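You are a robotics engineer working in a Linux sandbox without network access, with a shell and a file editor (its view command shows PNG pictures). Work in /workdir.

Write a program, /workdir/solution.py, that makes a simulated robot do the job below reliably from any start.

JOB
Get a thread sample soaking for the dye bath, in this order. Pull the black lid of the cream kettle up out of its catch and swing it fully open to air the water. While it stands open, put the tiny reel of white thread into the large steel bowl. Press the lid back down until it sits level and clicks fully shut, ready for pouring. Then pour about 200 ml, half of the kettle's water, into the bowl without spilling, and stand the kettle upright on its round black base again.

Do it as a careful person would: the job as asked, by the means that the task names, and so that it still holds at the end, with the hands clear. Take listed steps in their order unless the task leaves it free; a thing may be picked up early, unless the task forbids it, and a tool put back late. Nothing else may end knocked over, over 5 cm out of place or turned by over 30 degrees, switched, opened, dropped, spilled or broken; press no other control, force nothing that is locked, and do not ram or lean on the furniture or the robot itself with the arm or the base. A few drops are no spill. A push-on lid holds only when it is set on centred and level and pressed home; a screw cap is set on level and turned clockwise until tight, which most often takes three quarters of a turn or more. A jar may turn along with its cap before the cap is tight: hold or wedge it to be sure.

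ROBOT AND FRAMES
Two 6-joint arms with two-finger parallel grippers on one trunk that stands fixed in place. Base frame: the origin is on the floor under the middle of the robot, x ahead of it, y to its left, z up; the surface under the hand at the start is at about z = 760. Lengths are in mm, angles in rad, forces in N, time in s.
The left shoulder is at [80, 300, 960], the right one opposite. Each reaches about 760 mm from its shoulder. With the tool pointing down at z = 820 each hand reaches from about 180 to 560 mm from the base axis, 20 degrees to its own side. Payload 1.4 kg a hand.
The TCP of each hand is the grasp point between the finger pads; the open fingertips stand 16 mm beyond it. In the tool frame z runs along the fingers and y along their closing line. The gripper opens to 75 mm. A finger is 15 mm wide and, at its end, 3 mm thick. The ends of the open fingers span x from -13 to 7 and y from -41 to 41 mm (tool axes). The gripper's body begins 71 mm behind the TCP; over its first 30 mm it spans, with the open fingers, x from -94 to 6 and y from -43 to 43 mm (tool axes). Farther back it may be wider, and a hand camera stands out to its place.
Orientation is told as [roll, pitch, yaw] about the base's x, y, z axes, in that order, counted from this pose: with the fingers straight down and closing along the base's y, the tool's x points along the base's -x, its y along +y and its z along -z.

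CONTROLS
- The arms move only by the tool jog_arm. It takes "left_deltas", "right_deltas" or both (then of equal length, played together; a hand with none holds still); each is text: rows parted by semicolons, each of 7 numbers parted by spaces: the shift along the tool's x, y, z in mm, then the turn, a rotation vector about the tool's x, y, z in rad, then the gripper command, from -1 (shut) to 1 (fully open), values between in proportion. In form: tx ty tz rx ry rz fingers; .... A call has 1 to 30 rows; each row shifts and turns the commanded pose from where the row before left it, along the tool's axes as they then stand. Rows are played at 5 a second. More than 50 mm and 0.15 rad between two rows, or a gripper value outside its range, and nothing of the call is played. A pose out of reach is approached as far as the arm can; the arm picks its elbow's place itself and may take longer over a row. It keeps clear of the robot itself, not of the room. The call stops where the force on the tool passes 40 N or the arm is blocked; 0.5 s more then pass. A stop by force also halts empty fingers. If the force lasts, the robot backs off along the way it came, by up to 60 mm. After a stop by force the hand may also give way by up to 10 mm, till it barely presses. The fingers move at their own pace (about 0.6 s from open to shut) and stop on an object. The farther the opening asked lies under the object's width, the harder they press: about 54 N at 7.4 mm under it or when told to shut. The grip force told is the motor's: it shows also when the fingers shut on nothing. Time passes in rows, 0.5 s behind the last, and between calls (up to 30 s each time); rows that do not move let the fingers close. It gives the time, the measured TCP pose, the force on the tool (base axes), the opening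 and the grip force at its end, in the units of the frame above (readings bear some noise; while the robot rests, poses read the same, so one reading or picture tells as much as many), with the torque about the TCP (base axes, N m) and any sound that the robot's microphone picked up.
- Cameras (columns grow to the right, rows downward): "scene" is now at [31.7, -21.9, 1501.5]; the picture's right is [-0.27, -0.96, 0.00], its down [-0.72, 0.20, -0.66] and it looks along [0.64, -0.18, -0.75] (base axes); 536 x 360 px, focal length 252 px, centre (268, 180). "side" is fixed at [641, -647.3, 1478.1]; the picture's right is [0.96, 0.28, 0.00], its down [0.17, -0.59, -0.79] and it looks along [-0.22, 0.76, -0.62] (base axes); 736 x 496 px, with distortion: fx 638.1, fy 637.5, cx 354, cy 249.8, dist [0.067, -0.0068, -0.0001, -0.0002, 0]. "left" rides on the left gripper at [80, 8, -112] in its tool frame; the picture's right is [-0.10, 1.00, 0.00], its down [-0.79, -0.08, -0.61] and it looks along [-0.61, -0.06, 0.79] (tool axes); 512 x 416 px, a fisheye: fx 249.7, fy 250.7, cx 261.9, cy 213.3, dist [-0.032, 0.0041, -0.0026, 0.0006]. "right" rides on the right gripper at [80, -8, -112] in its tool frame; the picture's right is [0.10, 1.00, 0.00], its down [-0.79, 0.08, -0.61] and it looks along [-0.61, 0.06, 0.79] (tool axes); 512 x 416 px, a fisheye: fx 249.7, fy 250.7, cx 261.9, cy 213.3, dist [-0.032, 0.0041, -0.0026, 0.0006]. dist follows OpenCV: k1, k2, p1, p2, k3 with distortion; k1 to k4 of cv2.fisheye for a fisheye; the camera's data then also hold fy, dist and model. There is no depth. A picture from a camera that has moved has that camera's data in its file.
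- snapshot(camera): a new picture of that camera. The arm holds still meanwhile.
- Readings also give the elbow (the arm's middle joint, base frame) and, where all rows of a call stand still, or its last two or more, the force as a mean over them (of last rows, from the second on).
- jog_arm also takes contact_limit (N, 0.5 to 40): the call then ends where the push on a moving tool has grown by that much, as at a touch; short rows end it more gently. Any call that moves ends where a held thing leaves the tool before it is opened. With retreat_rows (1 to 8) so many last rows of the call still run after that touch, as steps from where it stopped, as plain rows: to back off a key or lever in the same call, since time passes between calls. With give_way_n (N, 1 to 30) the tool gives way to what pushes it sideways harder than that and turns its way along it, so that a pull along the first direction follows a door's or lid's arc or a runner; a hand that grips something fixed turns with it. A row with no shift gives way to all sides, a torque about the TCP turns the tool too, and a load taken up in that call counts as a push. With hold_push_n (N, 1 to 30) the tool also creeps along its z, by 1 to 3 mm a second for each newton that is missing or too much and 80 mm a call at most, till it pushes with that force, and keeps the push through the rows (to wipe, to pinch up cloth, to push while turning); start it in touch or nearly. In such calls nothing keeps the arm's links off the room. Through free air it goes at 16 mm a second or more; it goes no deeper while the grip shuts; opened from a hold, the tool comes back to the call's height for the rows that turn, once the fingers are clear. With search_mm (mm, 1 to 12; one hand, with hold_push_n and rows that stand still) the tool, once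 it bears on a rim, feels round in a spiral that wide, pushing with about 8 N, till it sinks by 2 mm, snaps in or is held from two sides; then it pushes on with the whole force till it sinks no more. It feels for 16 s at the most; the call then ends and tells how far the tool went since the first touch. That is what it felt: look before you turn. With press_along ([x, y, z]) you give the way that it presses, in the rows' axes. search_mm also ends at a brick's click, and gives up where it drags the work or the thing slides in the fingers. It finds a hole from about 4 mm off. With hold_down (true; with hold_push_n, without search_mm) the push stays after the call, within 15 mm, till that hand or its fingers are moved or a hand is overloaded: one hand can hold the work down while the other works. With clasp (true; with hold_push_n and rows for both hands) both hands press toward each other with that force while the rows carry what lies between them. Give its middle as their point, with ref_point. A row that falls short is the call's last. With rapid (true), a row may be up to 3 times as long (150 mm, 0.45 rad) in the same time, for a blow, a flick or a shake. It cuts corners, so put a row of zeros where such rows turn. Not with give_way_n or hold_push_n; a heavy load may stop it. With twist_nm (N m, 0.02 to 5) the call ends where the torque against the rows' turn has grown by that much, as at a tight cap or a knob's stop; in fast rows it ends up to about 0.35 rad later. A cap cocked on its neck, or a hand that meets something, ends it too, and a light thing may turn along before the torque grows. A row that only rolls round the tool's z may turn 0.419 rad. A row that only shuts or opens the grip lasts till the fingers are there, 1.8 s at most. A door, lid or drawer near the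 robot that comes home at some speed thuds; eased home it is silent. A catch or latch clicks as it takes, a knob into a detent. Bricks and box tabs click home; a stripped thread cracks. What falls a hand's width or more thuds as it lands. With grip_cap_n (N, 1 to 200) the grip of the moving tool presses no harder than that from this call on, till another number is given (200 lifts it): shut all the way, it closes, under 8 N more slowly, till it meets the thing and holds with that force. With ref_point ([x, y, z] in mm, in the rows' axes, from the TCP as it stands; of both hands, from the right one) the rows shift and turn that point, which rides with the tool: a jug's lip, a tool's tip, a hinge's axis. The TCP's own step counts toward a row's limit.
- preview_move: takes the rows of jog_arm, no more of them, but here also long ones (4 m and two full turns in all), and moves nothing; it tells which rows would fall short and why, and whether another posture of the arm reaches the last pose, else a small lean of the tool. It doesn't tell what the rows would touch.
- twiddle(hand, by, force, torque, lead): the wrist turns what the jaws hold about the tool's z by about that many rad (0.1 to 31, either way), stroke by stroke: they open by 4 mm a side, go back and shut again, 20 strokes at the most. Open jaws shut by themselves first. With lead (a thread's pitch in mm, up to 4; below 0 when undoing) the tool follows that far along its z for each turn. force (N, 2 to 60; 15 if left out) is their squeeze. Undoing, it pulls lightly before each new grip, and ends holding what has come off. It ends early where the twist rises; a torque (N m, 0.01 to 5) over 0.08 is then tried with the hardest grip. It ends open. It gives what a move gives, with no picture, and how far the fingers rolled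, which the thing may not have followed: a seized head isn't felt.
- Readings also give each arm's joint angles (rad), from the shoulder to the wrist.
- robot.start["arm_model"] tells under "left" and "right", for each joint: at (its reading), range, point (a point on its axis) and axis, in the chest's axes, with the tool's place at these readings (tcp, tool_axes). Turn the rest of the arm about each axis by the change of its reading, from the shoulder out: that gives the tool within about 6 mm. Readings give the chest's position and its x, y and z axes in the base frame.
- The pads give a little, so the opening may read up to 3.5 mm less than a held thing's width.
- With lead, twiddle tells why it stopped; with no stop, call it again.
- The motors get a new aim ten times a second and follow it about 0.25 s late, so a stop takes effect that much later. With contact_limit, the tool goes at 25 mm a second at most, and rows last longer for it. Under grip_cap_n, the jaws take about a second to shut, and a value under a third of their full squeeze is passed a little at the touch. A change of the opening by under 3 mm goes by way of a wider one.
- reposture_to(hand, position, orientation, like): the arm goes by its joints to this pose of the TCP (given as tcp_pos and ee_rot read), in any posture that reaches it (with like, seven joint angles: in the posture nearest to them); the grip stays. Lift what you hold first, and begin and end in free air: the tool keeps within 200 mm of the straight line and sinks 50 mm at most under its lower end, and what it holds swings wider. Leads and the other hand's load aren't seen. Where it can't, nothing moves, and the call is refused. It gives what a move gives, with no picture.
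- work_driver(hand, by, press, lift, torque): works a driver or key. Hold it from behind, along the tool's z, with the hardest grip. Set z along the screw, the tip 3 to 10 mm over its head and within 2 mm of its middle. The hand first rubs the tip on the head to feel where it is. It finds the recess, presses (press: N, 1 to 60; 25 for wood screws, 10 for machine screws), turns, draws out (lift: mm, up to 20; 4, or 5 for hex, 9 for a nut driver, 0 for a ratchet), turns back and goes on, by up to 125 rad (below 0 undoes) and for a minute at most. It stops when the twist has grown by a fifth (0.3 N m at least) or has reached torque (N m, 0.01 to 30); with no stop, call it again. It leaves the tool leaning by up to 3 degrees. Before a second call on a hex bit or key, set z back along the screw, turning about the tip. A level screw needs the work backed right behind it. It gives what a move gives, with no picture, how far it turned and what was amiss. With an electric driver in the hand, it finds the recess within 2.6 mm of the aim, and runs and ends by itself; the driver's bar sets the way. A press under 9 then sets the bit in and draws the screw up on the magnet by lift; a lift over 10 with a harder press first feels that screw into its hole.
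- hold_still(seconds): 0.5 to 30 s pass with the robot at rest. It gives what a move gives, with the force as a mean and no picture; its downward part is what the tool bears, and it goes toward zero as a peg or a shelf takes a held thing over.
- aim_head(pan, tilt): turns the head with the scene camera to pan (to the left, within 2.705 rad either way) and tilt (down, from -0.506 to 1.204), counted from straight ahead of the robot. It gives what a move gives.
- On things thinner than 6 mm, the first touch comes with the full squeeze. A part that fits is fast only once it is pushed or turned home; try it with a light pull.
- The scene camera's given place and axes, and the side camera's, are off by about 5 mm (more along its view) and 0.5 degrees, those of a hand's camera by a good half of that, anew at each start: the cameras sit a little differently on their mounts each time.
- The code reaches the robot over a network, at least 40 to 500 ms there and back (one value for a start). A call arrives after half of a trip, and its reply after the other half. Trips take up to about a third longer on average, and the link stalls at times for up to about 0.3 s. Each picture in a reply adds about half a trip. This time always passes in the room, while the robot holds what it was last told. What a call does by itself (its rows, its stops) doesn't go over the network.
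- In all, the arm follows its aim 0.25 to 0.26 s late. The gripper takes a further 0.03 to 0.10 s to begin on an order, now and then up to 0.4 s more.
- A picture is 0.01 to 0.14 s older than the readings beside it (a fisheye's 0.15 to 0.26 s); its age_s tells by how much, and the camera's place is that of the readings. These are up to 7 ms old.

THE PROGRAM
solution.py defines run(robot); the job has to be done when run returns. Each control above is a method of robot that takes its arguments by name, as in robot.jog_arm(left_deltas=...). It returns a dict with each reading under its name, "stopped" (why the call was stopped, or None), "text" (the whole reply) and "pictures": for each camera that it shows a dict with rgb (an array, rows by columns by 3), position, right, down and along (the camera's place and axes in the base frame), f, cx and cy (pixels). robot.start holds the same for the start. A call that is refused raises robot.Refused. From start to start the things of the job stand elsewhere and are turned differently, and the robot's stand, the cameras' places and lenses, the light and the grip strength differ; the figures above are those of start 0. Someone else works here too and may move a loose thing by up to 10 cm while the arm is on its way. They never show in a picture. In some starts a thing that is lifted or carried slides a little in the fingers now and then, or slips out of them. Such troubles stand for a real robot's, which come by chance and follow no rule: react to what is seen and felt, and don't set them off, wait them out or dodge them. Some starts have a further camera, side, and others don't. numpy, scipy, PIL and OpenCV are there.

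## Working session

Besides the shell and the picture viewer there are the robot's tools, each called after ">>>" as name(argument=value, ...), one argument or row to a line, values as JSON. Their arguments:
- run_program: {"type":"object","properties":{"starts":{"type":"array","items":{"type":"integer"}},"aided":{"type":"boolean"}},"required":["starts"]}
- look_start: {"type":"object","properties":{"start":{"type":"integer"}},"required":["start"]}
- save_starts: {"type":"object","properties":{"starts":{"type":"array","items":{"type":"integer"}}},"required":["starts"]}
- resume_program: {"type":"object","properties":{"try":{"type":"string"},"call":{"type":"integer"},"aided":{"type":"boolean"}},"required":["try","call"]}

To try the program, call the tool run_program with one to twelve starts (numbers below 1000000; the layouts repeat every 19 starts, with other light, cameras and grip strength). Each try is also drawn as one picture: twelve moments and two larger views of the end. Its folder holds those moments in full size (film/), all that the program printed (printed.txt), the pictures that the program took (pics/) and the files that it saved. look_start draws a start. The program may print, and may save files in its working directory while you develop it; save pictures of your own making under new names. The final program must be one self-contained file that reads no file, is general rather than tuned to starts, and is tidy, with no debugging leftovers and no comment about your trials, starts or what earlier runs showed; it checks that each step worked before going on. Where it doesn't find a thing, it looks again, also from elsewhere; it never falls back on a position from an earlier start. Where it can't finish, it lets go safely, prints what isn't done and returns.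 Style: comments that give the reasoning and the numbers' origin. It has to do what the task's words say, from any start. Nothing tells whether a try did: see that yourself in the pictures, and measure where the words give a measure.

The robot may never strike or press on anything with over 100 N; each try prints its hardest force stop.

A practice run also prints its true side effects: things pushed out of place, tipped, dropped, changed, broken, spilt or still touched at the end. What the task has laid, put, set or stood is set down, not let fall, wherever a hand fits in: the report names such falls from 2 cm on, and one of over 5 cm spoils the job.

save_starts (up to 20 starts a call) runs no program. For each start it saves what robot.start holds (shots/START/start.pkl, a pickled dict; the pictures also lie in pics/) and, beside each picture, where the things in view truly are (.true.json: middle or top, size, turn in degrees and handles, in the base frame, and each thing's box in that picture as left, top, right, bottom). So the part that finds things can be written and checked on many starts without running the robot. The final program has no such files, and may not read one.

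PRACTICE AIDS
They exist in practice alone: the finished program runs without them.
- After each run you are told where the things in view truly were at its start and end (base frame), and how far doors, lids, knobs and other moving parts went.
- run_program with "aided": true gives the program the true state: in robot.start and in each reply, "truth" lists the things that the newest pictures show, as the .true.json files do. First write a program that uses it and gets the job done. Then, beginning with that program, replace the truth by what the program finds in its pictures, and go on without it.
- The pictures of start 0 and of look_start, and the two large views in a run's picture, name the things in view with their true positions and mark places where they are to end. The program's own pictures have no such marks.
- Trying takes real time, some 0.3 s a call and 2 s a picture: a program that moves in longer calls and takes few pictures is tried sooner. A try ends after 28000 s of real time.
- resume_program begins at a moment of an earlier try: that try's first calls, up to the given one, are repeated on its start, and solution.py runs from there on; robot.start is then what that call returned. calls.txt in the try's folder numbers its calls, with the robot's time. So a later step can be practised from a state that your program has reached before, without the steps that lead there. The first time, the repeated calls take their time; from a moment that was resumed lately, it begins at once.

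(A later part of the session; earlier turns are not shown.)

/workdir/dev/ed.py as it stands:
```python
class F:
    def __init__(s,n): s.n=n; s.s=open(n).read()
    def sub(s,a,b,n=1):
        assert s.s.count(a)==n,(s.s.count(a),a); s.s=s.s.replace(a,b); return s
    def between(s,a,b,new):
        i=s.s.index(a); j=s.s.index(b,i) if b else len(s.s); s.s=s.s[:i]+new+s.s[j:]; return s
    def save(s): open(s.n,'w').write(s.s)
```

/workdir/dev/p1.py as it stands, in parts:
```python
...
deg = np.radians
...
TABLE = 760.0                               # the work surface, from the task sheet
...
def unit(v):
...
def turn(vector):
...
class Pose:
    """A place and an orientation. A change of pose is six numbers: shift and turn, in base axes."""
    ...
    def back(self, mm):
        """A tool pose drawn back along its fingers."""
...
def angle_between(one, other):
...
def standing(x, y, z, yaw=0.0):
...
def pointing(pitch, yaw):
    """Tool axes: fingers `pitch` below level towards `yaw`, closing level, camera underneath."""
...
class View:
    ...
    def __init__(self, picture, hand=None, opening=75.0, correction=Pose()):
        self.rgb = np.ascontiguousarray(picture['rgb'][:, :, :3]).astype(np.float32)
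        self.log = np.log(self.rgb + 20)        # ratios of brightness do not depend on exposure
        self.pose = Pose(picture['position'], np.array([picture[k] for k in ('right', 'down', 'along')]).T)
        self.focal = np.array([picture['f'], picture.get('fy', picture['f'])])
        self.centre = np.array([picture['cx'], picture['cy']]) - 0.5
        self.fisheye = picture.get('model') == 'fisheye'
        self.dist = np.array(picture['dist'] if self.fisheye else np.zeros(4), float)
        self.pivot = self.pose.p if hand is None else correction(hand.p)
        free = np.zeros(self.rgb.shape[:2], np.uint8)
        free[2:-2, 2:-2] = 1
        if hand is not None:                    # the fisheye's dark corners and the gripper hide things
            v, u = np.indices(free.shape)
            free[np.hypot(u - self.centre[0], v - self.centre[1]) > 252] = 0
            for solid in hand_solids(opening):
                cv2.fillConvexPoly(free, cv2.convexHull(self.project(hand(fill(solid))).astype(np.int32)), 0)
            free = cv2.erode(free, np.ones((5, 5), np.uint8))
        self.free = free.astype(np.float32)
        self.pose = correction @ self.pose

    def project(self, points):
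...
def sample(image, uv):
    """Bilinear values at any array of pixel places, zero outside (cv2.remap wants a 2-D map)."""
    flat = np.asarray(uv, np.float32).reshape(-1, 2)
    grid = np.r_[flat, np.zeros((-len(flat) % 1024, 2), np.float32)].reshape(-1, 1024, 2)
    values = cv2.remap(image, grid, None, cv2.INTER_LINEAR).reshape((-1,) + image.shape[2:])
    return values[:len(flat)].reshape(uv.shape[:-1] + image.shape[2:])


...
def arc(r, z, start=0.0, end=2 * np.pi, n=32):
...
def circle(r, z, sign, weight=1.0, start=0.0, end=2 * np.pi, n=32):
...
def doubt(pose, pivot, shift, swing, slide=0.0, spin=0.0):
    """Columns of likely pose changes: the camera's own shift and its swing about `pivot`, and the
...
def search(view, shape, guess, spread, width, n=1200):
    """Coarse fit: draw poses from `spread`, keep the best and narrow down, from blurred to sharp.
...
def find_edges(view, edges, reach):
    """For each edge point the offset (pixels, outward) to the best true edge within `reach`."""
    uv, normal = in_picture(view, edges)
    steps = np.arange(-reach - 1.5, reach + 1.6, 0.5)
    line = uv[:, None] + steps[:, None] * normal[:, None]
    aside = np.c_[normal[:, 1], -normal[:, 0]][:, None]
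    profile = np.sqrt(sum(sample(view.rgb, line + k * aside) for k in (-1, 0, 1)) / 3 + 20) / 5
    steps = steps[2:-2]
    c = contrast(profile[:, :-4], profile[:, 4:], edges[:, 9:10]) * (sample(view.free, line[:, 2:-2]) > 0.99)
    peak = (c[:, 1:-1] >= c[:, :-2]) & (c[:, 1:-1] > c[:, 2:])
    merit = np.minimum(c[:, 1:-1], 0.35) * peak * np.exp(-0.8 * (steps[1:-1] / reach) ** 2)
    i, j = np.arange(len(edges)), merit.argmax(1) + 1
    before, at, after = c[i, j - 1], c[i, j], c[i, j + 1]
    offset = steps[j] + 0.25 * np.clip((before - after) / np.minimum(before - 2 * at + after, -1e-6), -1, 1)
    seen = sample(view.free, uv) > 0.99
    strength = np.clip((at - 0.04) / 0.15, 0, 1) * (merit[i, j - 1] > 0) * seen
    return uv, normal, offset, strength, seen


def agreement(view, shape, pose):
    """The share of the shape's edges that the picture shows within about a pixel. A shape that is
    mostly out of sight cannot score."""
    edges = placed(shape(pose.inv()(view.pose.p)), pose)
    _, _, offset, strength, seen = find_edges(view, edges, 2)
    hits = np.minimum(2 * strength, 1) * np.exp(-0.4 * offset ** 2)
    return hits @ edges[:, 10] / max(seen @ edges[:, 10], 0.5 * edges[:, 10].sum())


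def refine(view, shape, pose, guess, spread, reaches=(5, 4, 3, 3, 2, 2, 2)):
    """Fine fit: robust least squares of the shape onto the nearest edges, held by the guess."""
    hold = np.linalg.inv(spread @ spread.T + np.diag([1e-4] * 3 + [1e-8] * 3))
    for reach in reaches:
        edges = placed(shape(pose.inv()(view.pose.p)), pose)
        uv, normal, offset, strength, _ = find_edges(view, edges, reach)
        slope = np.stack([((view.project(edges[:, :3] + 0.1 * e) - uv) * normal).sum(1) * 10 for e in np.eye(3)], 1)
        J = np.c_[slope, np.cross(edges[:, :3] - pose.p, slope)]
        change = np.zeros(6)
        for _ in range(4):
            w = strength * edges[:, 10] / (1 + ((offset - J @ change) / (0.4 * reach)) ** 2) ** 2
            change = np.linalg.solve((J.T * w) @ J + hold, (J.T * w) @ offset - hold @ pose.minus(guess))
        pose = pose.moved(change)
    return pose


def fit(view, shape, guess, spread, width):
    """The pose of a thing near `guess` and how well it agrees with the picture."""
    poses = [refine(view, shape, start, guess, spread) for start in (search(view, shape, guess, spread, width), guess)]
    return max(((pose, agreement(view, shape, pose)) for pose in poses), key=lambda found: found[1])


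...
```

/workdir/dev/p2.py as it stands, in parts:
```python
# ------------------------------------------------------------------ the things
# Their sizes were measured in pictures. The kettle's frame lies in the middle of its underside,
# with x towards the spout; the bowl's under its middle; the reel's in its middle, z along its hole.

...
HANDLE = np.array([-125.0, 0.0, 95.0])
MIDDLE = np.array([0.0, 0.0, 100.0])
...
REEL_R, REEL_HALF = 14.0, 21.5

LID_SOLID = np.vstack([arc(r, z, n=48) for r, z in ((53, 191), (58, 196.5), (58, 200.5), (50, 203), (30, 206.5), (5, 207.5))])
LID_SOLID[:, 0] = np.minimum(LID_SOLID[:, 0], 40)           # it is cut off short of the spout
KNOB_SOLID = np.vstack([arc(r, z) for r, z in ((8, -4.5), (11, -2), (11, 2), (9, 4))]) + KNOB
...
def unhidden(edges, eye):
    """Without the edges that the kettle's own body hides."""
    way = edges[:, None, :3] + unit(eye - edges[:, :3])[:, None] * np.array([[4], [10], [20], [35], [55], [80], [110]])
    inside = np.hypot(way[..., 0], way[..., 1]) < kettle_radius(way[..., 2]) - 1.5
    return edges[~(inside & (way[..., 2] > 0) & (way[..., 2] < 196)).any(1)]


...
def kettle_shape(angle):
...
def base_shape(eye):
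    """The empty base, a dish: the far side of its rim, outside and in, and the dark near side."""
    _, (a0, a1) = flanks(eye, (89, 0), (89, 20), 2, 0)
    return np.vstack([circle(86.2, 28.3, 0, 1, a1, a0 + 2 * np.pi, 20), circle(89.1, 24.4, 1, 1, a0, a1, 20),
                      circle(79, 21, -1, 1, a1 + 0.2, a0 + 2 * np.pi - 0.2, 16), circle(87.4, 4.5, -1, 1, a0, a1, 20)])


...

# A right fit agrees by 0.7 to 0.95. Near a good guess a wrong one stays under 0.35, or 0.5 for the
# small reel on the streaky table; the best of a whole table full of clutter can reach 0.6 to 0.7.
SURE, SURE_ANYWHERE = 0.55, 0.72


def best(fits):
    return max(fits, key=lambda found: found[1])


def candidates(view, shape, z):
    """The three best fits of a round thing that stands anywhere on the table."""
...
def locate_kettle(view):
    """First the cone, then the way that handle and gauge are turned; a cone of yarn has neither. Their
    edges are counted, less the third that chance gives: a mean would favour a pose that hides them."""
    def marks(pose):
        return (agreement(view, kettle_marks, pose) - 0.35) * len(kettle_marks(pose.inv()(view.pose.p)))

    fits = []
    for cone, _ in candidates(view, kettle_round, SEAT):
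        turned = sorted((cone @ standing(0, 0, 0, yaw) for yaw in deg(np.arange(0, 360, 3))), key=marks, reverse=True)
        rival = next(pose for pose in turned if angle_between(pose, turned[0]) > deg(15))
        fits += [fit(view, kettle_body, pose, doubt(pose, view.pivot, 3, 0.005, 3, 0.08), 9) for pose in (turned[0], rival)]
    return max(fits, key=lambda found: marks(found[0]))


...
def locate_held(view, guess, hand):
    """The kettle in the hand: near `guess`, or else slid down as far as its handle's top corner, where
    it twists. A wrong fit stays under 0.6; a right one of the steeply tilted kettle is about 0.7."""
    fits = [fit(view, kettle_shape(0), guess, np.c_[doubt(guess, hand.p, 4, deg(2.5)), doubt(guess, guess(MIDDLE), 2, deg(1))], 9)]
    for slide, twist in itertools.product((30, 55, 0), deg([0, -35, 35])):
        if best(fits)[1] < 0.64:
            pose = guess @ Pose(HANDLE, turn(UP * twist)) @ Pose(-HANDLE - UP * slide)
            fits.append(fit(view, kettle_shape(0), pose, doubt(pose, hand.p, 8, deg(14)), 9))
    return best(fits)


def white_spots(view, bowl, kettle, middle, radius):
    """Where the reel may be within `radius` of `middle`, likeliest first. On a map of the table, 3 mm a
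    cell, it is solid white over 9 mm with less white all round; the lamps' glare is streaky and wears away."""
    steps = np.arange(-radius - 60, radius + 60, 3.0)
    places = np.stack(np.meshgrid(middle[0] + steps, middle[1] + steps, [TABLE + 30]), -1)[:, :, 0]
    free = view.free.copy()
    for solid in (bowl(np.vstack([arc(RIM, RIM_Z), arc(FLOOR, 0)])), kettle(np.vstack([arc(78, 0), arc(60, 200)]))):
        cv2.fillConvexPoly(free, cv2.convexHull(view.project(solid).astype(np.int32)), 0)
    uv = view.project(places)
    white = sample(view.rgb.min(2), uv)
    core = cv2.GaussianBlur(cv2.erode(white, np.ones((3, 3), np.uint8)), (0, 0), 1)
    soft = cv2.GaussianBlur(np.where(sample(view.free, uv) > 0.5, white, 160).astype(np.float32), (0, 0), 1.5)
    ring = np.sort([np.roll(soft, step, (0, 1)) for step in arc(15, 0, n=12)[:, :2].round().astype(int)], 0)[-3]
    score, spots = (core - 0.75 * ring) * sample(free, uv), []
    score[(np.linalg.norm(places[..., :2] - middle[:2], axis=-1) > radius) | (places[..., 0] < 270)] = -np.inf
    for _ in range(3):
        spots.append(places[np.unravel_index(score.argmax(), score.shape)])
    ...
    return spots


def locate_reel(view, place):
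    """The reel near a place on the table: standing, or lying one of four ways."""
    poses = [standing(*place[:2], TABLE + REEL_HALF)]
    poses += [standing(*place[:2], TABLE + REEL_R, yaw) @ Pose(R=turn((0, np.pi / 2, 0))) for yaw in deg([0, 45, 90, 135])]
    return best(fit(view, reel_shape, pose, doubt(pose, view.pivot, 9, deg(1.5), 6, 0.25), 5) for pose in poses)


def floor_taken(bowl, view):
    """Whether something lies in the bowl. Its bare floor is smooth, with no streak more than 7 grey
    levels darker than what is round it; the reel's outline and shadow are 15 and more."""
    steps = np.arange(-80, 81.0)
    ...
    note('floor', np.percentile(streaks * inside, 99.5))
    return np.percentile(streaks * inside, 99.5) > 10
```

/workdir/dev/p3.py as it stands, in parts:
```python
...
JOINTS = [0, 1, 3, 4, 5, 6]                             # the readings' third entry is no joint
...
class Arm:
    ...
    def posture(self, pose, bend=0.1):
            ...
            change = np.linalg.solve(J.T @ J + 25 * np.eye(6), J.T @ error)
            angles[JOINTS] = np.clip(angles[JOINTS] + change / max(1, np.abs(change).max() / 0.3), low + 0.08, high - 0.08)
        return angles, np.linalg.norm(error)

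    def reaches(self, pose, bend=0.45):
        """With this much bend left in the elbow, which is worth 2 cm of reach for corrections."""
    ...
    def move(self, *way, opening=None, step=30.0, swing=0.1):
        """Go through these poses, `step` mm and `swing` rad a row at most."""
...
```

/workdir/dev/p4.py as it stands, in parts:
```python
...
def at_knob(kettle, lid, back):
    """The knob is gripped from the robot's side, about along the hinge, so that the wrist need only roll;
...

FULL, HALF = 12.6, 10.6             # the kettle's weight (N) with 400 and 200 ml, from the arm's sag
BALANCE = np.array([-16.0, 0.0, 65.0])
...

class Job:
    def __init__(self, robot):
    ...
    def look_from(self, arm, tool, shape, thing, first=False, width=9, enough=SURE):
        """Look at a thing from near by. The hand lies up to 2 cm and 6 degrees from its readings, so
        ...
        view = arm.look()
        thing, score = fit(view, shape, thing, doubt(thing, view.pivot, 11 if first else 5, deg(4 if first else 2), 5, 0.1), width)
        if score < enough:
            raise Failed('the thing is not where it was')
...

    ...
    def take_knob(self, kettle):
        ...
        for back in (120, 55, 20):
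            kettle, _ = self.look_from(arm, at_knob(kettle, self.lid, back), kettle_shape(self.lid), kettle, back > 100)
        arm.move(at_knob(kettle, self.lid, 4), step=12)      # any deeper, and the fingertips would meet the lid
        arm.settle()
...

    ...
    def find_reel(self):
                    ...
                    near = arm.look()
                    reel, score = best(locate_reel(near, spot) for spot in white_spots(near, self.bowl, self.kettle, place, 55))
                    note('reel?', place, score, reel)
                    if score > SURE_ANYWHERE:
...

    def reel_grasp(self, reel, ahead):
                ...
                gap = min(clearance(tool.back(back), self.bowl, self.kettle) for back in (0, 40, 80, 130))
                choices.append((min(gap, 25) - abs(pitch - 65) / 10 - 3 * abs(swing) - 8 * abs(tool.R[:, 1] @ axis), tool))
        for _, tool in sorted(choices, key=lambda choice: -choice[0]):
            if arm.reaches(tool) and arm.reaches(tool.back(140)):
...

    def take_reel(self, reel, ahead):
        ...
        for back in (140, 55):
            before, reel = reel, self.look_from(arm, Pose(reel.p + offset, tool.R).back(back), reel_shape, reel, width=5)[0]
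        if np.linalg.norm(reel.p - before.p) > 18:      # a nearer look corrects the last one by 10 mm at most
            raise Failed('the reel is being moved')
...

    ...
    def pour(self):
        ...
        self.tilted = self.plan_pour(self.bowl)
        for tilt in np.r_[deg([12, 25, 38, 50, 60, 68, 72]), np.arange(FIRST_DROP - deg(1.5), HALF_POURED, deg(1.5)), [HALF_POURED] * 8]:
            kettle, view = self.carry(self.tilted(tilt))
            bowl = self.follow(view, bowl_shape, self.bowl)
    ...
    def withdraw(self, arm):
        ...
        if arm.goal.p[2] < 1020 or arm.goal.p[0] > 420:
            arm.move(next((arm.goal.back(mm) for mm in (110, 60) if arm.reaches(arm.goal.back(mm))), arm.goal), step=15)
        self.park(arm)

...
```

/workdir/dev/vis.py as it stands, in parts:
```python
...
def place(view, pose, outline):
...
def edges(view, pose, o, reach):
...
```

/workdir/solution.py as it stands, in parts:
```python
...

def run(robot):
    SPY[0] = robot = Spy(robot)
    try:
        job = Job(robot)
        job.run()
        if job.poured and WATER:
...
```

```bash
cd /workdir/dev && for i in 1 2 3 4; do cp p$i.py p${i}_pre.py; done && python3 - <<'E'
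from ed import F
open('p0.py','w').write('''"""Air the kettle, put the reel of thread into the bowl, shut the lid, pour half of the water onto the
reel, and stand the kettle on its base again.

The things are found by fitting the edges of their shapes to the pictures. The head's camera tells
roughly where they are; a hand then looks again as it comes near, which cancels the error of its own
readings. The right hand works the lid and carries the kettle. The left one moves the reel, and then
watches the pour from the side. Every step ends with a check, and is begun afresh if that fails.

Lengths are in mm, angles in rad, forces in N.
"""
''')
f=F('p1.py')
f.sub('''        self.log = np.log(self.rgb + 20)        # ratios of brightness do not depend on exposure''',
      '''        self.log = np.log(self.rgb + 20)        # ratios do not depend on exposure; 20 drowns the grain''')
f.sub('''        if hand is not None:                    # the fisheye's dark corners and the gripper hide things''',
      '''        if hand is not None:                    # the gripper hides things; the fisheye is dark past 252 px''')
f.sub('''    grid = np.r_[flat, np.zeros((-len(flat) % 1024, 2), np.float32)].reshape(-1, 1024, 2)''',
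      '''    grid = np.r_[flat, np.zeros((1024 - len(flat) % 1024, 2), np.float32)].reshape(-1, 1024, 2)''')
f.sub('''    """For each edge point the offset (pixels, outward) to the best true edge within `reach`."""''',
      '''    """For each edge point the offset (pixels, outward) to the best true edge within `reach`. Grain
    grows with the root of brightness; on that scale it gives steps of up to 0.04, a clear edge 0.2."""''')
f.sub("max(seen @ edges[:, 10], 0.5 * edges[:, 10].sum())","max(seen @ edges[:, 10], 0.5 * edges[:, 10].sum(), 1)")
f.sub('''    poses = [refine(view, shape, start, guess, spread) for start in (search(view, shape, guess, spread, width), guess)]
    return max(((pose, agreement(view, shape, pose)) for pose in poses), key=lambda found: found[1])
''','''    coarse = search(view, shape, guess, spread, width)
    poses = [refine(view, shape, pose, guess, spread) for pose in (coarse, guess)]
    return best((pose, agreement(view, shape, pose)) for pose in poses)
''')
f.sub('''def fit(view, shape, guess, spread, width):''','''def best(fits):
    return max(fits, key=lambda found: found[1])


def fit(view, shape, guess, spread, width):''')
f.sub('''        slope = np.stack([((view.project(edges[:, :3] + 0.1 * e) - uv) * normal).sum(1) * 10 for e in np.eye(3)], 1)
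''','''        slope = np.array([((view.project(edges[:, :3] + e / 10) - uv) * normal).sum(1) * 10 for e in np.eye(3)]).T
''')
f.save()

f=F('p2.py')
f.sub('''def best(fits):
    return max(fits, key=lambda found: found[1])


''','')
f.sub('''# Their sizes were measured in pictures. The kettle's frame lies in the middle of its underside,
# with x towards the spout; the bowl's under its middle; the reel's in its middle, z along its hole.''',
'''# All sizes here are measures of the things, triangulated from the cameras' pictures. The kettle's frame
# lies in the middle of its underside, with x towards the spout; the bowl's under its middle; the reel's
# in its middle, with z along its hole.''')
f.sub('''LID_SOLID = np.vstack([arc(r, z, n=48) for r, z in ((53, 191), (58, 196.5), (58, 200.5), (50, 203), (30, 206.5), (5, 207.5))])
''','''LID_PROFILE = (53, 191), (58, 196.5), (58, 200.5), (50, 203), (30, 206.5), (5, 207.5)       # radius, height
LID_SOLID = np.vstack([arc(r, z, n=48) for r, z in LID_PROFILE])
''')
f.sub('''    way = edges[:, None, :3] + unit(eye - edges[:, :3])[:, None] * np.array([[4], [10], [20], [35], [55], [80], [110]])
''','''    steps = np.array([4, 10, 20, 35, 55, 80, 110])[:, None]
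    way = edges[:, None, :3] + unit(eye - edges[:, :3])[:, None] * steps
''')
f.sub('''    return np.vstack([circle(86.2, 28.3, 0, 1, a1, a0 + 2 * np.pi, 20), circle(89.1, 24.4, 1, 1, a0, a1, 20),
                      circle(79, 21, -1, 1, a1 + 0.2, a0 + 2 * np.pi - 0.2, 16), circle(87.4, 4.5, -1, 1, a0, a1, 20)])
''','''    a2 = a0 + 2 * np.pi
    return np.vstack([circle(86.2, 28.3, 0, 1, a1, a2, 20), circle(89.1, 24.4, 1, 1, a0, a1, 20),
                      circle(79, 21, -1, 1, a1 + 0.2, a2 - 0.2, 16), circle(87.4, 4.5, -1, 1, a0, a1, 20)])
''')
f.between('# A right fit agrees by','SURE, SURE_ANYWHERE','''# A true outline agrees by 0.7 and more. Chance edges give about a third near one guess (a half for the
# small reel on the streaky table), but up to 0.7 where the best of a whole cluttered table is taken.
''')
f.sub('''        turned = sorted((cone @ standing(0, 0, 0, yaw) for yaw in deg(np.arange(0, 360, 3))), key=marks, reverse=True)
        rival = next(pose for pose in turned if angle_between(pose, turned[0]) > deg(15))
        fits += [fit(view, kettle_body, pose, doubt(pose, view.pivot, 3, 0.005, 3, 0.08), 9) for pose in (turned[0], rival)]
''','''        turned = [cone @ standing(0, 0, 0, yaw) for yaw in deg(np.arange(0, 360, 3))]
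        first, *others = sorted(turned, key=marks, reverse=True)
        for pose in first, next(other for other in others if angle_between(other, first) > deg(15)):
            fits.append(fit(view, kettle_body, pose, doubt(pose, view.pivot, 3, 0.005, 3, 0.08), 9))
''')
f.sub('''    it twists. A wrong fit stays under 0.6; a right one of the steeply tilted kettle is about 0.7."""
    fits = [fit(view, kettle_shape(0), guess, np.c_[doubt(guess, hand.p, 4, deg(2.5)), doubt(guess, guess(MIDDLE), 2, deg(1))], 9)]
''','''    it twists. The cone alone can agree by 0.6, so a fit that is little better is not trusted yet."""
    creep = np.c_[doubt(guess, hand.p, 4, deg(2.5)), doubt(guess, guess(MIDDLE), 2, deg(1))]
    fits = [fit(view, kettle_shape(0), guess, creep, 9)]
''')
f.sub('''    poses = [standing(*place[:2], TABLE + REEL_HALF)]
    poses += [standing(*place[:2], TABLE + REEL_R, yaw) @ Pose(R=turn((0, np.pi / 2, 0))) for yaw in deg([0, 45, 90, 135])]
''','''    poses, lying = [standing(*place[:2], TABLE + REEL_HALF)], Pose(R=turn((0, np.pi / 2, 0)))
    poses += [standing(*place[:2], TABLE + REEL_R, yaw) @ lying for yaw in deg([0, 45, 90, 135])]
''')
f.sub('''    """Whether something lies in the bowl. Its bare floor is smooth, with no streak more than 7 grey
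    levels darker than what is round it; the reel's outline and shadow are 15 and more."""''',
'''    """Whether something lies in the bowl. Its bare floor is smooth, with no streak more than 6 grey
    levels darker than what is round it; the reel's outline and shadow are twice that even in glare."""''')
f.sub("99.5) > 10","99.5) > 8.5")
f.sub('''    score[(np.linalg.norm(places[..., :2] - middle[:2], axis=-1) > radius) | (places[..., 0] < 270)] = -np.inf
''','''    score[np.linalg.norm(places[..., :2] - middle[:2], axis=-1) > radius] = -np.inf
    score[places[..., 0] < 270] = -np.inf                   # the robot's own white arms, and no table
''')
f.save()

f=F('p3.py')
f.sub('''            angles[JOINTS] = np.clip(angles[JOINTS] + change / max(1, np.abs(change).max() / 0.3), low + 0.08, high - 0.08)
''','''            change /= max(1, np.abs(change).max() / 0.3)
            angles[JOINTS] = np.clip(angles[JOINTS] + change, low + 0.08, high - 0.08)
''')
f.save()

f=F('p4.py')
f.between("FULL, HALF = 12.6","class Job:",'''FULL, HALF = 12.6, 10.6                     # the kettle's weight with 400 and 200 ml, from the arm's sag
BALANCE = np.array([-16.0, 0.0, 65.0])      # the middle of that weight, likewise
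GRASP = Pose(HANDLE, pointing(deg(15), deg(-90)))       # any flatter, and the camera would meet the table

# Tilted, 400 ml come to the lip at about 76 degrees. At 82.5 half is gone (it stands 18 mm high in the
# bowl), and each further degree gives 24 ml. The watching camera reads such tilts 0.6 degrees too high.
FIRST_DROP, HALF_POURED = deg(76), deg(83.1)


''')
f.sub('''        thing, score = fit(view, shape, thing, doubt(thing, view.pivot, 11 if first else 5, deg(4 if first else 2), 5, 0.1), width)
''','''        shift, swing = (11, deg(4)) if first else (5, deg(2))
        thing, score = fit(view, shape, thing, doubt(thing, view.pivot, shift, swing, 5, 0.1), width)
''')
f.sub('''            kettle, _ = self.look_from(arm, at_knob(kettle, self.lid, back), kettle_shape(self.lid), kettle, back > 100)
''','''            tool = at_knob(kettle, self.lid, back)
            kettle, _ = self.look_from(arm, tool, kettle_shape(self.lid), kettle, back > 100)
''')
f.sub('''                    reel, score = best(locate_reel(near, spot) for spot in white_spots(near, self.bowl, self.kettle, place, 55))
''','''                    spots = white_spots(near, self.bowl, self.kettle, place, 55)
                    reel, score = best(locate_reel(near, spot) for spot in spots)
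''')
f.sub('''                choices.append((min(gap, 25) - abs(pitch - 65) / 10 - 3 * abs(swing) - 8 * abs(tool.R[:, 1] @ axis), tool))
''','''                awkward = abs(pitch - 65) / 10 + 3 * abs(swing) + 8 * abs(tool.R[:, 1] @ axis)
                choices.append((min(gap, 25) - awkward, tool))      # 25 mm cover the error of the readings
''')
f.sub('''            before, reel = reel, self.look_from(arm, Pose(reel.p + offset, tool.R).back(back), reel_shape, reel, width=5)[0]
''','''            before, post = reel, Pose(reel.p + offset, tool.R).back(back)
            reel, _ = self.look_from(arm, post, reel_shape, reel, width=5)
''')
f.sub('''        for tilt in np.r_[deg([12, 25, 38, 50, 60, 68, 72]), np.arange(FIRST_DROP - deg(1.5), HALF_POURED, deg(1.5)), [HALF_POURED] * 8]:
''','''        creep = np.arange(FIRST_DROP - deg(1.5), HALF_POURED, deg(1.5))     # small steps make a thin stream
        for tilt in np.r_[deg([12, 25, 38, 50, 60, 68, 72]), creep, [HALF_POURED] * 8]:
''')
f.sub('''            arm.move(next((arm.goal.back(mm) for mm in (110, 60) if arm.reaches(arm.goal.back(mm))), arm.goal), step=15)
''','''            arm.move(arm.goal.back(next((mm for mm in (110, 60) if arm.reaches(arm.goal.back(mm))), 0)), step=15)
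''')
f.save()
open('p5.py','w').write('''

def run(robot):
    Job(robot).run()
''')
E
cat > mkfinal.sh <<'E'
#!/bin/bash
cd /workdir/dev; cat p0.py p1.py p2.py p3.py p4.py p5.py | grep -v -E '^\s*note\(' > ../solution.py; python3 -m py_compile ../solution.py; rm -rf ../__pycache__
E
chmod +x mkfinal.sh; ./mkfinal.sh; awk 'length>118{print FNR": "$0}' ../solution.py; wc -l ../solution.py; grep -n 'note' ../solution.py; sed -n '/where a hand can go/,/---- the pour/p' ../solution.py
```

```text
1223 ../solution.py
# ------------------------------------------------------------------ where a hand can go

CAMERA = [[(x, y, z) for x, z in ((71, -119), (102, -123), (89, -105), (85, -136)) for y in (-4, 21)],
          [(x, y, z) for x in (-10, 80) for y in (0, 12) for z in (-116, -128)]]        # the left one and its stalk
HAND = np.vstack([fill(np.array(solid, float)) for solid in hand_solids(56) + CAMERA])


def clearance(tool, bowl, kettle):
    """The gap (below 0: the overlap) between the left hand, outside the bowl, and the bowl, the kettle,
    its own shoulder or the table."""
    points = tool(HAND)
    r, z = np.hypot(*(points - bowl.p)[:, :2].T), points[:, 2] - TABLE
    wall = np.interp(z, WALL[:, 1], WALL[:, 0]) + np.where(z > RIM_Z - 15, 8, 3)
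    beyond = np.array([r - wall, z - RIM_Z])
    to_bowl = np.hypot(*np.maximum(beyond, 0)) + np.minimum(beyond.max(0), 0)
    x, y, _ = kettle.inv()(points).T
    to_kettle = np.hypot(x, y) - np.interp(x, (0, 60), (120, 90))       # the switch stands out, behind
    to_shoulder = np.hypot(*(points - (60, 300, 0))[:, :2].T) - 50
    return min(to_bowl.min(), to_kettle.min(), to_shoulder.min(), z[HAND[:, 2] < -30].min())


def heading(arm, point):
    """The way in which an arm stretches out to a point."""
    way = point - (60, 300 if arm.side == 'left' else -300, 0)
    return np.arctan2(way[1], way[0])


def at_knob(kettle, lid, back):
    """The knob is gripped from the robot's side, about along the hinge, so that the wrist need only roll;
    the slight slant keeps its bend in range once it has rolled. The fingers' middle lies 2.5 mm off the TCP."""
    return kettle @ lid_pose(lid) @ Pose(KNOB, pointing(deg(25 + back / 20), deg(-97))) @ Pose((2.5, 0, -back))


def pouring(tilt, home, spot, yaw):
    """The kettle on its way from over `home` to where its lip is over `spot`. It is there at 50
    degrees, well before water runs, and so high that its flank passes 25 mm over the bowl's rim."""
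    part = min(tilt / deg(50), 1)
    height = np.interp(tilt, deg([0, 20, 30, 45, 60, 75, 90]), [146, 140, 128, 94, 60, 36, 25])
    lip = np.r_[(home(LIP) + part * (spot - home(LIP)))[:2], TABLE + RIM_Z + height]
    R = turn(UP * (home.yaw() + part * yaw)) @ turn((0, tilt, 0))
    return Pose(lip - R @ LIP, R)


def tilt_of(kettle):
    return np.arctan2(-kettle.R[2, 0], kettle.R[2, 2])


def low_edge(R):
    """The lowest point of the foot of a kettle that leans like this, in the kettle's frame."""
    return -kettle_radius(20) * unit(R[2] * (1, 1, 0))


def on_edge(R):
    """A leaning kettle, with the low edge of its foot where that would be if it stood upright."""
    return Pose((Pose(R=R).upright().R - R) @ low_edge(R), R)


# ------------------------------------------------------------------ the job

FULL, HALF = 12.6, 10.6                     # the kettle's weight with 400 and 200 ml, from the arm's sag
BALANCE = np.array([-16.0, 0.0, 65.0])      # the middle of that weight, likewise
GRASP = Pose(HANDLE, pointing(deg(15), deg(-90)))       # any flatter, and the camera would meet the table

# Tilted, 400 ml come to the lip at about 76 degrees. At 82.5 half is gone (it stands 18 mm high in the
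# bowl), and each further degree gives 24 ml. The watching camera reads such tilts 0.6 degrees too high.
FIRST_DROP, HALF_POURED = deg(76), deg(83.1)


class Job:
    def __init__(self, robot):
        self.robot = robot
        readings = dict(robot.start)
        self.left, self.right = Arm(robot, 'left', readings), Arm(robot, 'right', readings)
        self.kettle = self.bowl = None              # where they stand
        self.lid = 0.0                              # how far it is open
        self.sides = deg([35, 0, -35])              # from where to look for the reel, in turn
        self.reel_hold = self.reel_taken = None     # the held reel in the tool frame; where the hand took it
        self.post = self.level = None               # the watching hand's pose; the correction of its camera
        self.home = None                            # the kettle's pose on its base
        self.hold = self.free_lead = None           # the kettle in the tool frame; the arm's lead without it
        self.tilted = None                          # the kettle's pose for each tilt
        self.steepest = 0.0
        self.aloft = self.slipped = self.poured = False

    def hop(self, arm, tool, opening=None):
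        """From one pose to another, high enough to pass over the bowl's rim."""
        arm.fly(*[pose.shifted(UP * max(0, 970 - pose.p[2])) for pose in (arm.goal, tool)], tool, opening=opening)

    def park(self, arm):
        """Out to the side, where the arm hides nothing from the head."""
        aside = Pose((340, 450 if arm.side == 'left' else -450, 1030), pointing(deg(80), 0))
        if np.linalg.norm(arm.goal.p - aside.p) > 1:
            self.hop(arm, aside)

    def views(self):
        """Pictures of the table: from the head, turned three ways, and then from the left hand."""
        for pan, tilt in ((0.05, 0.9), (-0.3, 0.75), (0.35, 0.75)):
            self.robot.aim_head(pan=pan, tilt=tilt)
            yield View(self.robot.snapshot(camera='scene')['pictures']['scene'])
        self.left.fly(Pose((320, 150, 1080), pointing(deg(65), deg(-20))))
        view = self.left.look()
        self.park(self.left)
        yield view

    def survey(self):
        """Find the kettle and the bowl afresh, since they may have been moved; gives the picture."""
        for view in self.views():
            (kettle, one), (bowl, other) = locate_kettle(view), best(candidates(view, bowl_shape, TABLE))
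            if min(one, other) > SURE_ANYWHERE:
                if kettle.lean() > deg(15):
                    raise Failed('the kettle does not stand upright')
                self.kettle = standing(*kettle(MIDDLE)[:2], SEAT, kettle.yaw())
                self.bowl = standing(*bowl(UP * RIM_Z)[:2], TABLE)
                return view
        raise Failed('the kettle or the bowl is not to be seen')

    def look_from(self, arm, tool, shape, thing, first=False, width=9, enough=SURE):
        """Look at a thing from near by. The hand lies up to 2 cm and 6 degrees from its readings, so
        the thing is placed anew in the readings' own terms, each time from nearer."""
        arm.fly(tool)
        arm.settle(4, 2)
        view = arm.look()
        shift, swing = (11, deg(4)) if first else (5, deg(2))
        thing, score = fit(view, shape, thing, doubt(thing, view.pivot, shift, swing, 5, 0.1), width)
        if score < enough:
            raise Failed('the thing is not where it was')
        return thing, view

    # ---- the lid

    def see_lid(self, kettle):
        """Measure how far the lid stands open, from half way along its swing, where both of its ends
        are in view; gives the kettle as it is seen from there."""
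        self.right.opening = 50
        kettle, view = self.look_from(self.right, at_knob(kettle, LID_OPEN / 2, 140), kettle_body, kettle, True)
        self.lid, score = locate_lid(view, kettle)
        if score < 0.35:
            raise Failed('the lid is not to be seen')
        return kettle

    def take_knob(self, kettle):
        arm = self.right
        for back in (120, 55, 20):
            tool = at_knob(kettle, self.lid, back)
            kettle, _ = self.look_from(arm, tool, kettle_shape(self.lid), kettle, back > 100)
        arm.move(at_knob(kettle, self.lid, 4), step=12)      # any deeper, and the fingertips would meet the lid
        arm.settle()
        arm.grip(17, 26)                            # the knob is 22 mm wide
        return kettle

    def swing_lid(self, kettle, end):
        hold = (kettle @ lid_pose(self.lid)).inv() @ self.right.goal
        self.right.move(*[kettle @ lid_pose(angle) @ hold for angle in np.linspace(self.lid, end, 25)[1:]])
        self.lid = np.clip(end, 0, LID_OPEN)

    def leave_knob(self, kettle):
        self.right.move(opening=50)
        self.right.move(self.right.goal.back(100), step=15)
        self.see_lid(kettle)

    def open_lid(self):
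        self.survey()
        kettle = self.see_lid(self.kettle)
        if self.lid < LID_OPEN - deg(6):
            kettle = self.take_knob(kettle)
            self.swing_lid(kettle, LID_OPEN + deg(4))       # the wrist trails by some 3 degrees
            self.leave_knob(kettle)
        if self.lid < LID_OPEN - deg(6):
            raise Failed('the lid is not fully open')

    def shut_lid(self):
        self.survey()
        arm, kettle = self.right, self.take_knob(self.see_lid(self.kettle))
        if self.lid < deg(15):                      # a lid that is down already is lifted, to hear it catch
            self.swing_lid(kettle, deg(25))
        arm.heard = ''
        self.swing_lid(kettle, deg(-1))
        for _ in range(12):                         # the arm is soft: each step presses about 1 N harder
            arm.move(arm.goal.shifted(-5 * UP))
            if 'click' in arm.heard:
                break
        arm.move(arm.pose())
        self.leave_knob(kettle)
        if 'click' not in arm.heard or self.lid > deg(4):
            raise Failed('the lid has not clicked shut')

    # ---- the reel

    def find_reel(self):
        """A white spot is the reel if it is still there, and has the reel's shape, when the left camera
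        looks from near by: glare and things on the floor shift with the eye. Seen steeply the glare is
        as white as the reel, so the camera looks at a slant, and each time from another side."""
        arm = self.left
        for view in self.views():
            for place in white_spots(view, self.bowl, self.kettle, (340, 200), 310):
                self.sides = np.roll(self.sides, -1)
                posts = [(Pose(place, pointing(deg(55), way)).back(back), way) for back in (170, 230, 290)
                         for way in heading(arm, place) + np.r_[self.sides, deg([-65, 65])]]
                posts = [(post, way) for post, way in posts
                         if post.p[0] < 430 and clearance(post, self.bowl, self.kettle) > 20 and arm.reaches(post)]
                for post, way in posts[:1]:
                    self.hop(arm, post, 75)
                    near = arm.look()
                    spots = white_spots(near, self.bowl, self.kettle, place, 55)
                    reel, score = best(locate_reel(near, spot) for spot in spots)
                    if score > SURE_ANYWHERE:
                        return reel, way
            self.park(arm)
        raise Failed('the reel is not to be seen')

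    def reel_grasp(self, reel, ahead):
        """A way down to the reel, near the way `ahead`, that keeps the hand off the bowl and the kettle.
        Close by the bowl only a flat hand fits under the rim. A lying reel is gripped across or along its
        hole, and so high that the fingertips clear the table."""
        arm, axis = self.left, reel.R[:, 2]
        upright = abs(axis[2]) > 0.7
        first = 0 if upright else np.arctan2(axis[1], axis[0]) - ahead
        swings = (first + deg(np.arange(0, 360, 15 if upright else 90)) + np.pi) % (2 * np.pi) - np.pi
        choices = []
        for pitch in (80, 65, 50, 42, 35):
            for swing in swings:
                tool = Pose(reel.p + UP * (10 if upright else 5), pointing(deg(pitch), ahead + swing))
                gap = min(clearance(tool.back(back), self.bowl, self.kettle) for back in (0, 40, 80, 130))
                awkward = abs(pitch - 65) / 10 + 3 * abs(swing) + 8 * abs(tool.R[:, 1] @ axis)
                choices.append((min(gap, 25) - awkward, tool))      # 25 mm cover the error of the readings
        for _, tool in sorted(choices, key=lambda choice: -choice[0]):
            if arm.reaches(tool) and arm.reaches(tool.back(140)):
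                return tool
        raise Failed('the reel is out of reach')

    def take_reel(self, reel, ahead):
        arm, tool = self.left, self.reel_grasp(reel, ahead)
        offset = tool.p - reel.p
        self.hop(arm, tool.back(140), 50 + 22 * abs(tool.R[:, 1] @ reel.R[:, 2]))
        for back in (140, 55):
            before, post = reel, Pose(reel.p + offset, tool.R).back(back)
            reel, _ = self.look_from(arm, post, reel_shape, reel, width=5)
        if np.linalg.norm(reel.p - before.p) > 18:      # a nearer look corrects the last one by 10 mm at most
            raise Failed('the reel is being moved')
        arm.move(Pose(reel.p + offset, tool.R), step=12)
        arm.settle()
        arm.grip(20, 46)                            # 25 mm over the thread, 43 mm long
        self.reel_hold, self.reel_taken = arm.goal.inv() @ reel, arm.goal
        room = min(clearance(arm.goal.shifted(UP * mm), self.bowl, self.kettle) for mm in (30, 60, 90, 120))
        arm.move(arm.goal.shifted(UP * 80) if room > 25 else arm.goal.back(80), step=10)    # the bowl's rim overhangs

    def into_bowl(self, bowl):
        """The tool's pose that sets the held reel on the bowl's floor, and the way up from there. The
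        gripper only fits that deep when it is rolled so that its body and its camera lie across the
        arm, and the reel goes a little beyond and beside the floor's middle. At the very end of the arm's
        reach the hand comes in flat, and the rim stops it a finger's width short of the floor."""
        arm, hold = self.left, self.reel_hold
        ahead = bowl @ standing(0, 0, 0, heading(arm, bowl.p) - bowl.yaw())
        tips = [(x, y, 16) for x in (-13, 7) for y in (-16, 16)]
        lowest = np.vstack([hold(arc(REEL_R, -REEL_HALF)), hold(arc(REEL_R, REEL_HALF)), tips]) - hold.p
        over = ahead.R @ (-40, 0, 130)
        for pitch in range(72, 43, -2):
            R = pointing(deg(pitch), 0) @ turn(UP * deg(100))
            beyond, above = np.interp(pitch, (50, 60, 72), (50, 40, 28)), np.interp(pitch, (46, 56), (14, 1))
            spot = np.r_[beyond, 27, FLOOR_Z + above - (lowest @ R[2]).min()]
            down = ahead @ Pose(spot - R @ hold.p, R)
            if all(arm.reaches(down.shifted(over * part), 0.45 if pitch > 56 else 0.2) for part in (0, 1.4)):
                return down, over
        raise Failed('the bowl is out of reach')

    def over_bowl(self, opening):
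        """Bring the left hand over the bowl; gives the bowl as it is seen from there, and the picture."""
        down, over = self.into_bowl(self.bowl)
        self.hop(self.left, down.shifted(over * 1.4), opening)
        return self.look_from(self.left, self.left.goal, bowl_shape, self.bowl, True, enough=0.5)

    def lower_reel(self):
        arm, bowl = self.left, self.over_bowl(0)[0]
        down, over = self.into_bowl(bowl)
        down, over = self.into_bowl(self.look_from(arm, down.shifted(over), bowl_shape, bowl, enough=0.4)[0])
        arm.move(down.shifted(over * 0.1), step=15)
        arm.settle(2, 2)
        arm.move(down, step=6)
        if not arm.holds() or np.linalg.norm(arm.error()[:3]) > 15:
            raise Failed('the reel has not come down on the floor of the bowl')
        arm.move(opening=arm.read('opening') + 18)
        arm.move(down.shifted(over), step=15)

    def put_reel(self):
        self.survey()
        if not self.left.holds():
            if self.reel_hold and floor_taken(*self.over_bowl(50)):      # it has left the fingers: where to?
                return
            self.park(self.left)
            self.take_reel(*self.find_reel())
        self.lower_reel()
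        if not floor_taken(*self.over_bowl(50)):
            raise Failed('the reel is not to be seen in the bowl')

    # ---- the pour
```

```bash
cd /workdir/dev && python3 - <<'E'
from ed import F
F('p2.py').sub("# the robot's own white arms, and no table","# nearer than that there is no table").save()
import random; random.seed(7)
ks=list(range(19)); random.shuffle(ks)
print([random.randrange(1500,52000)*19+k for k in ks])
E
./mkfinal.sh
```

```text
[141447, 714649, 557117, 102104, 732590, 182653, 306486, 813735, 809761, 754442, 105531, 747113, 757614, 522437, 90246, 303773, 86500, 721643, 194323]
```

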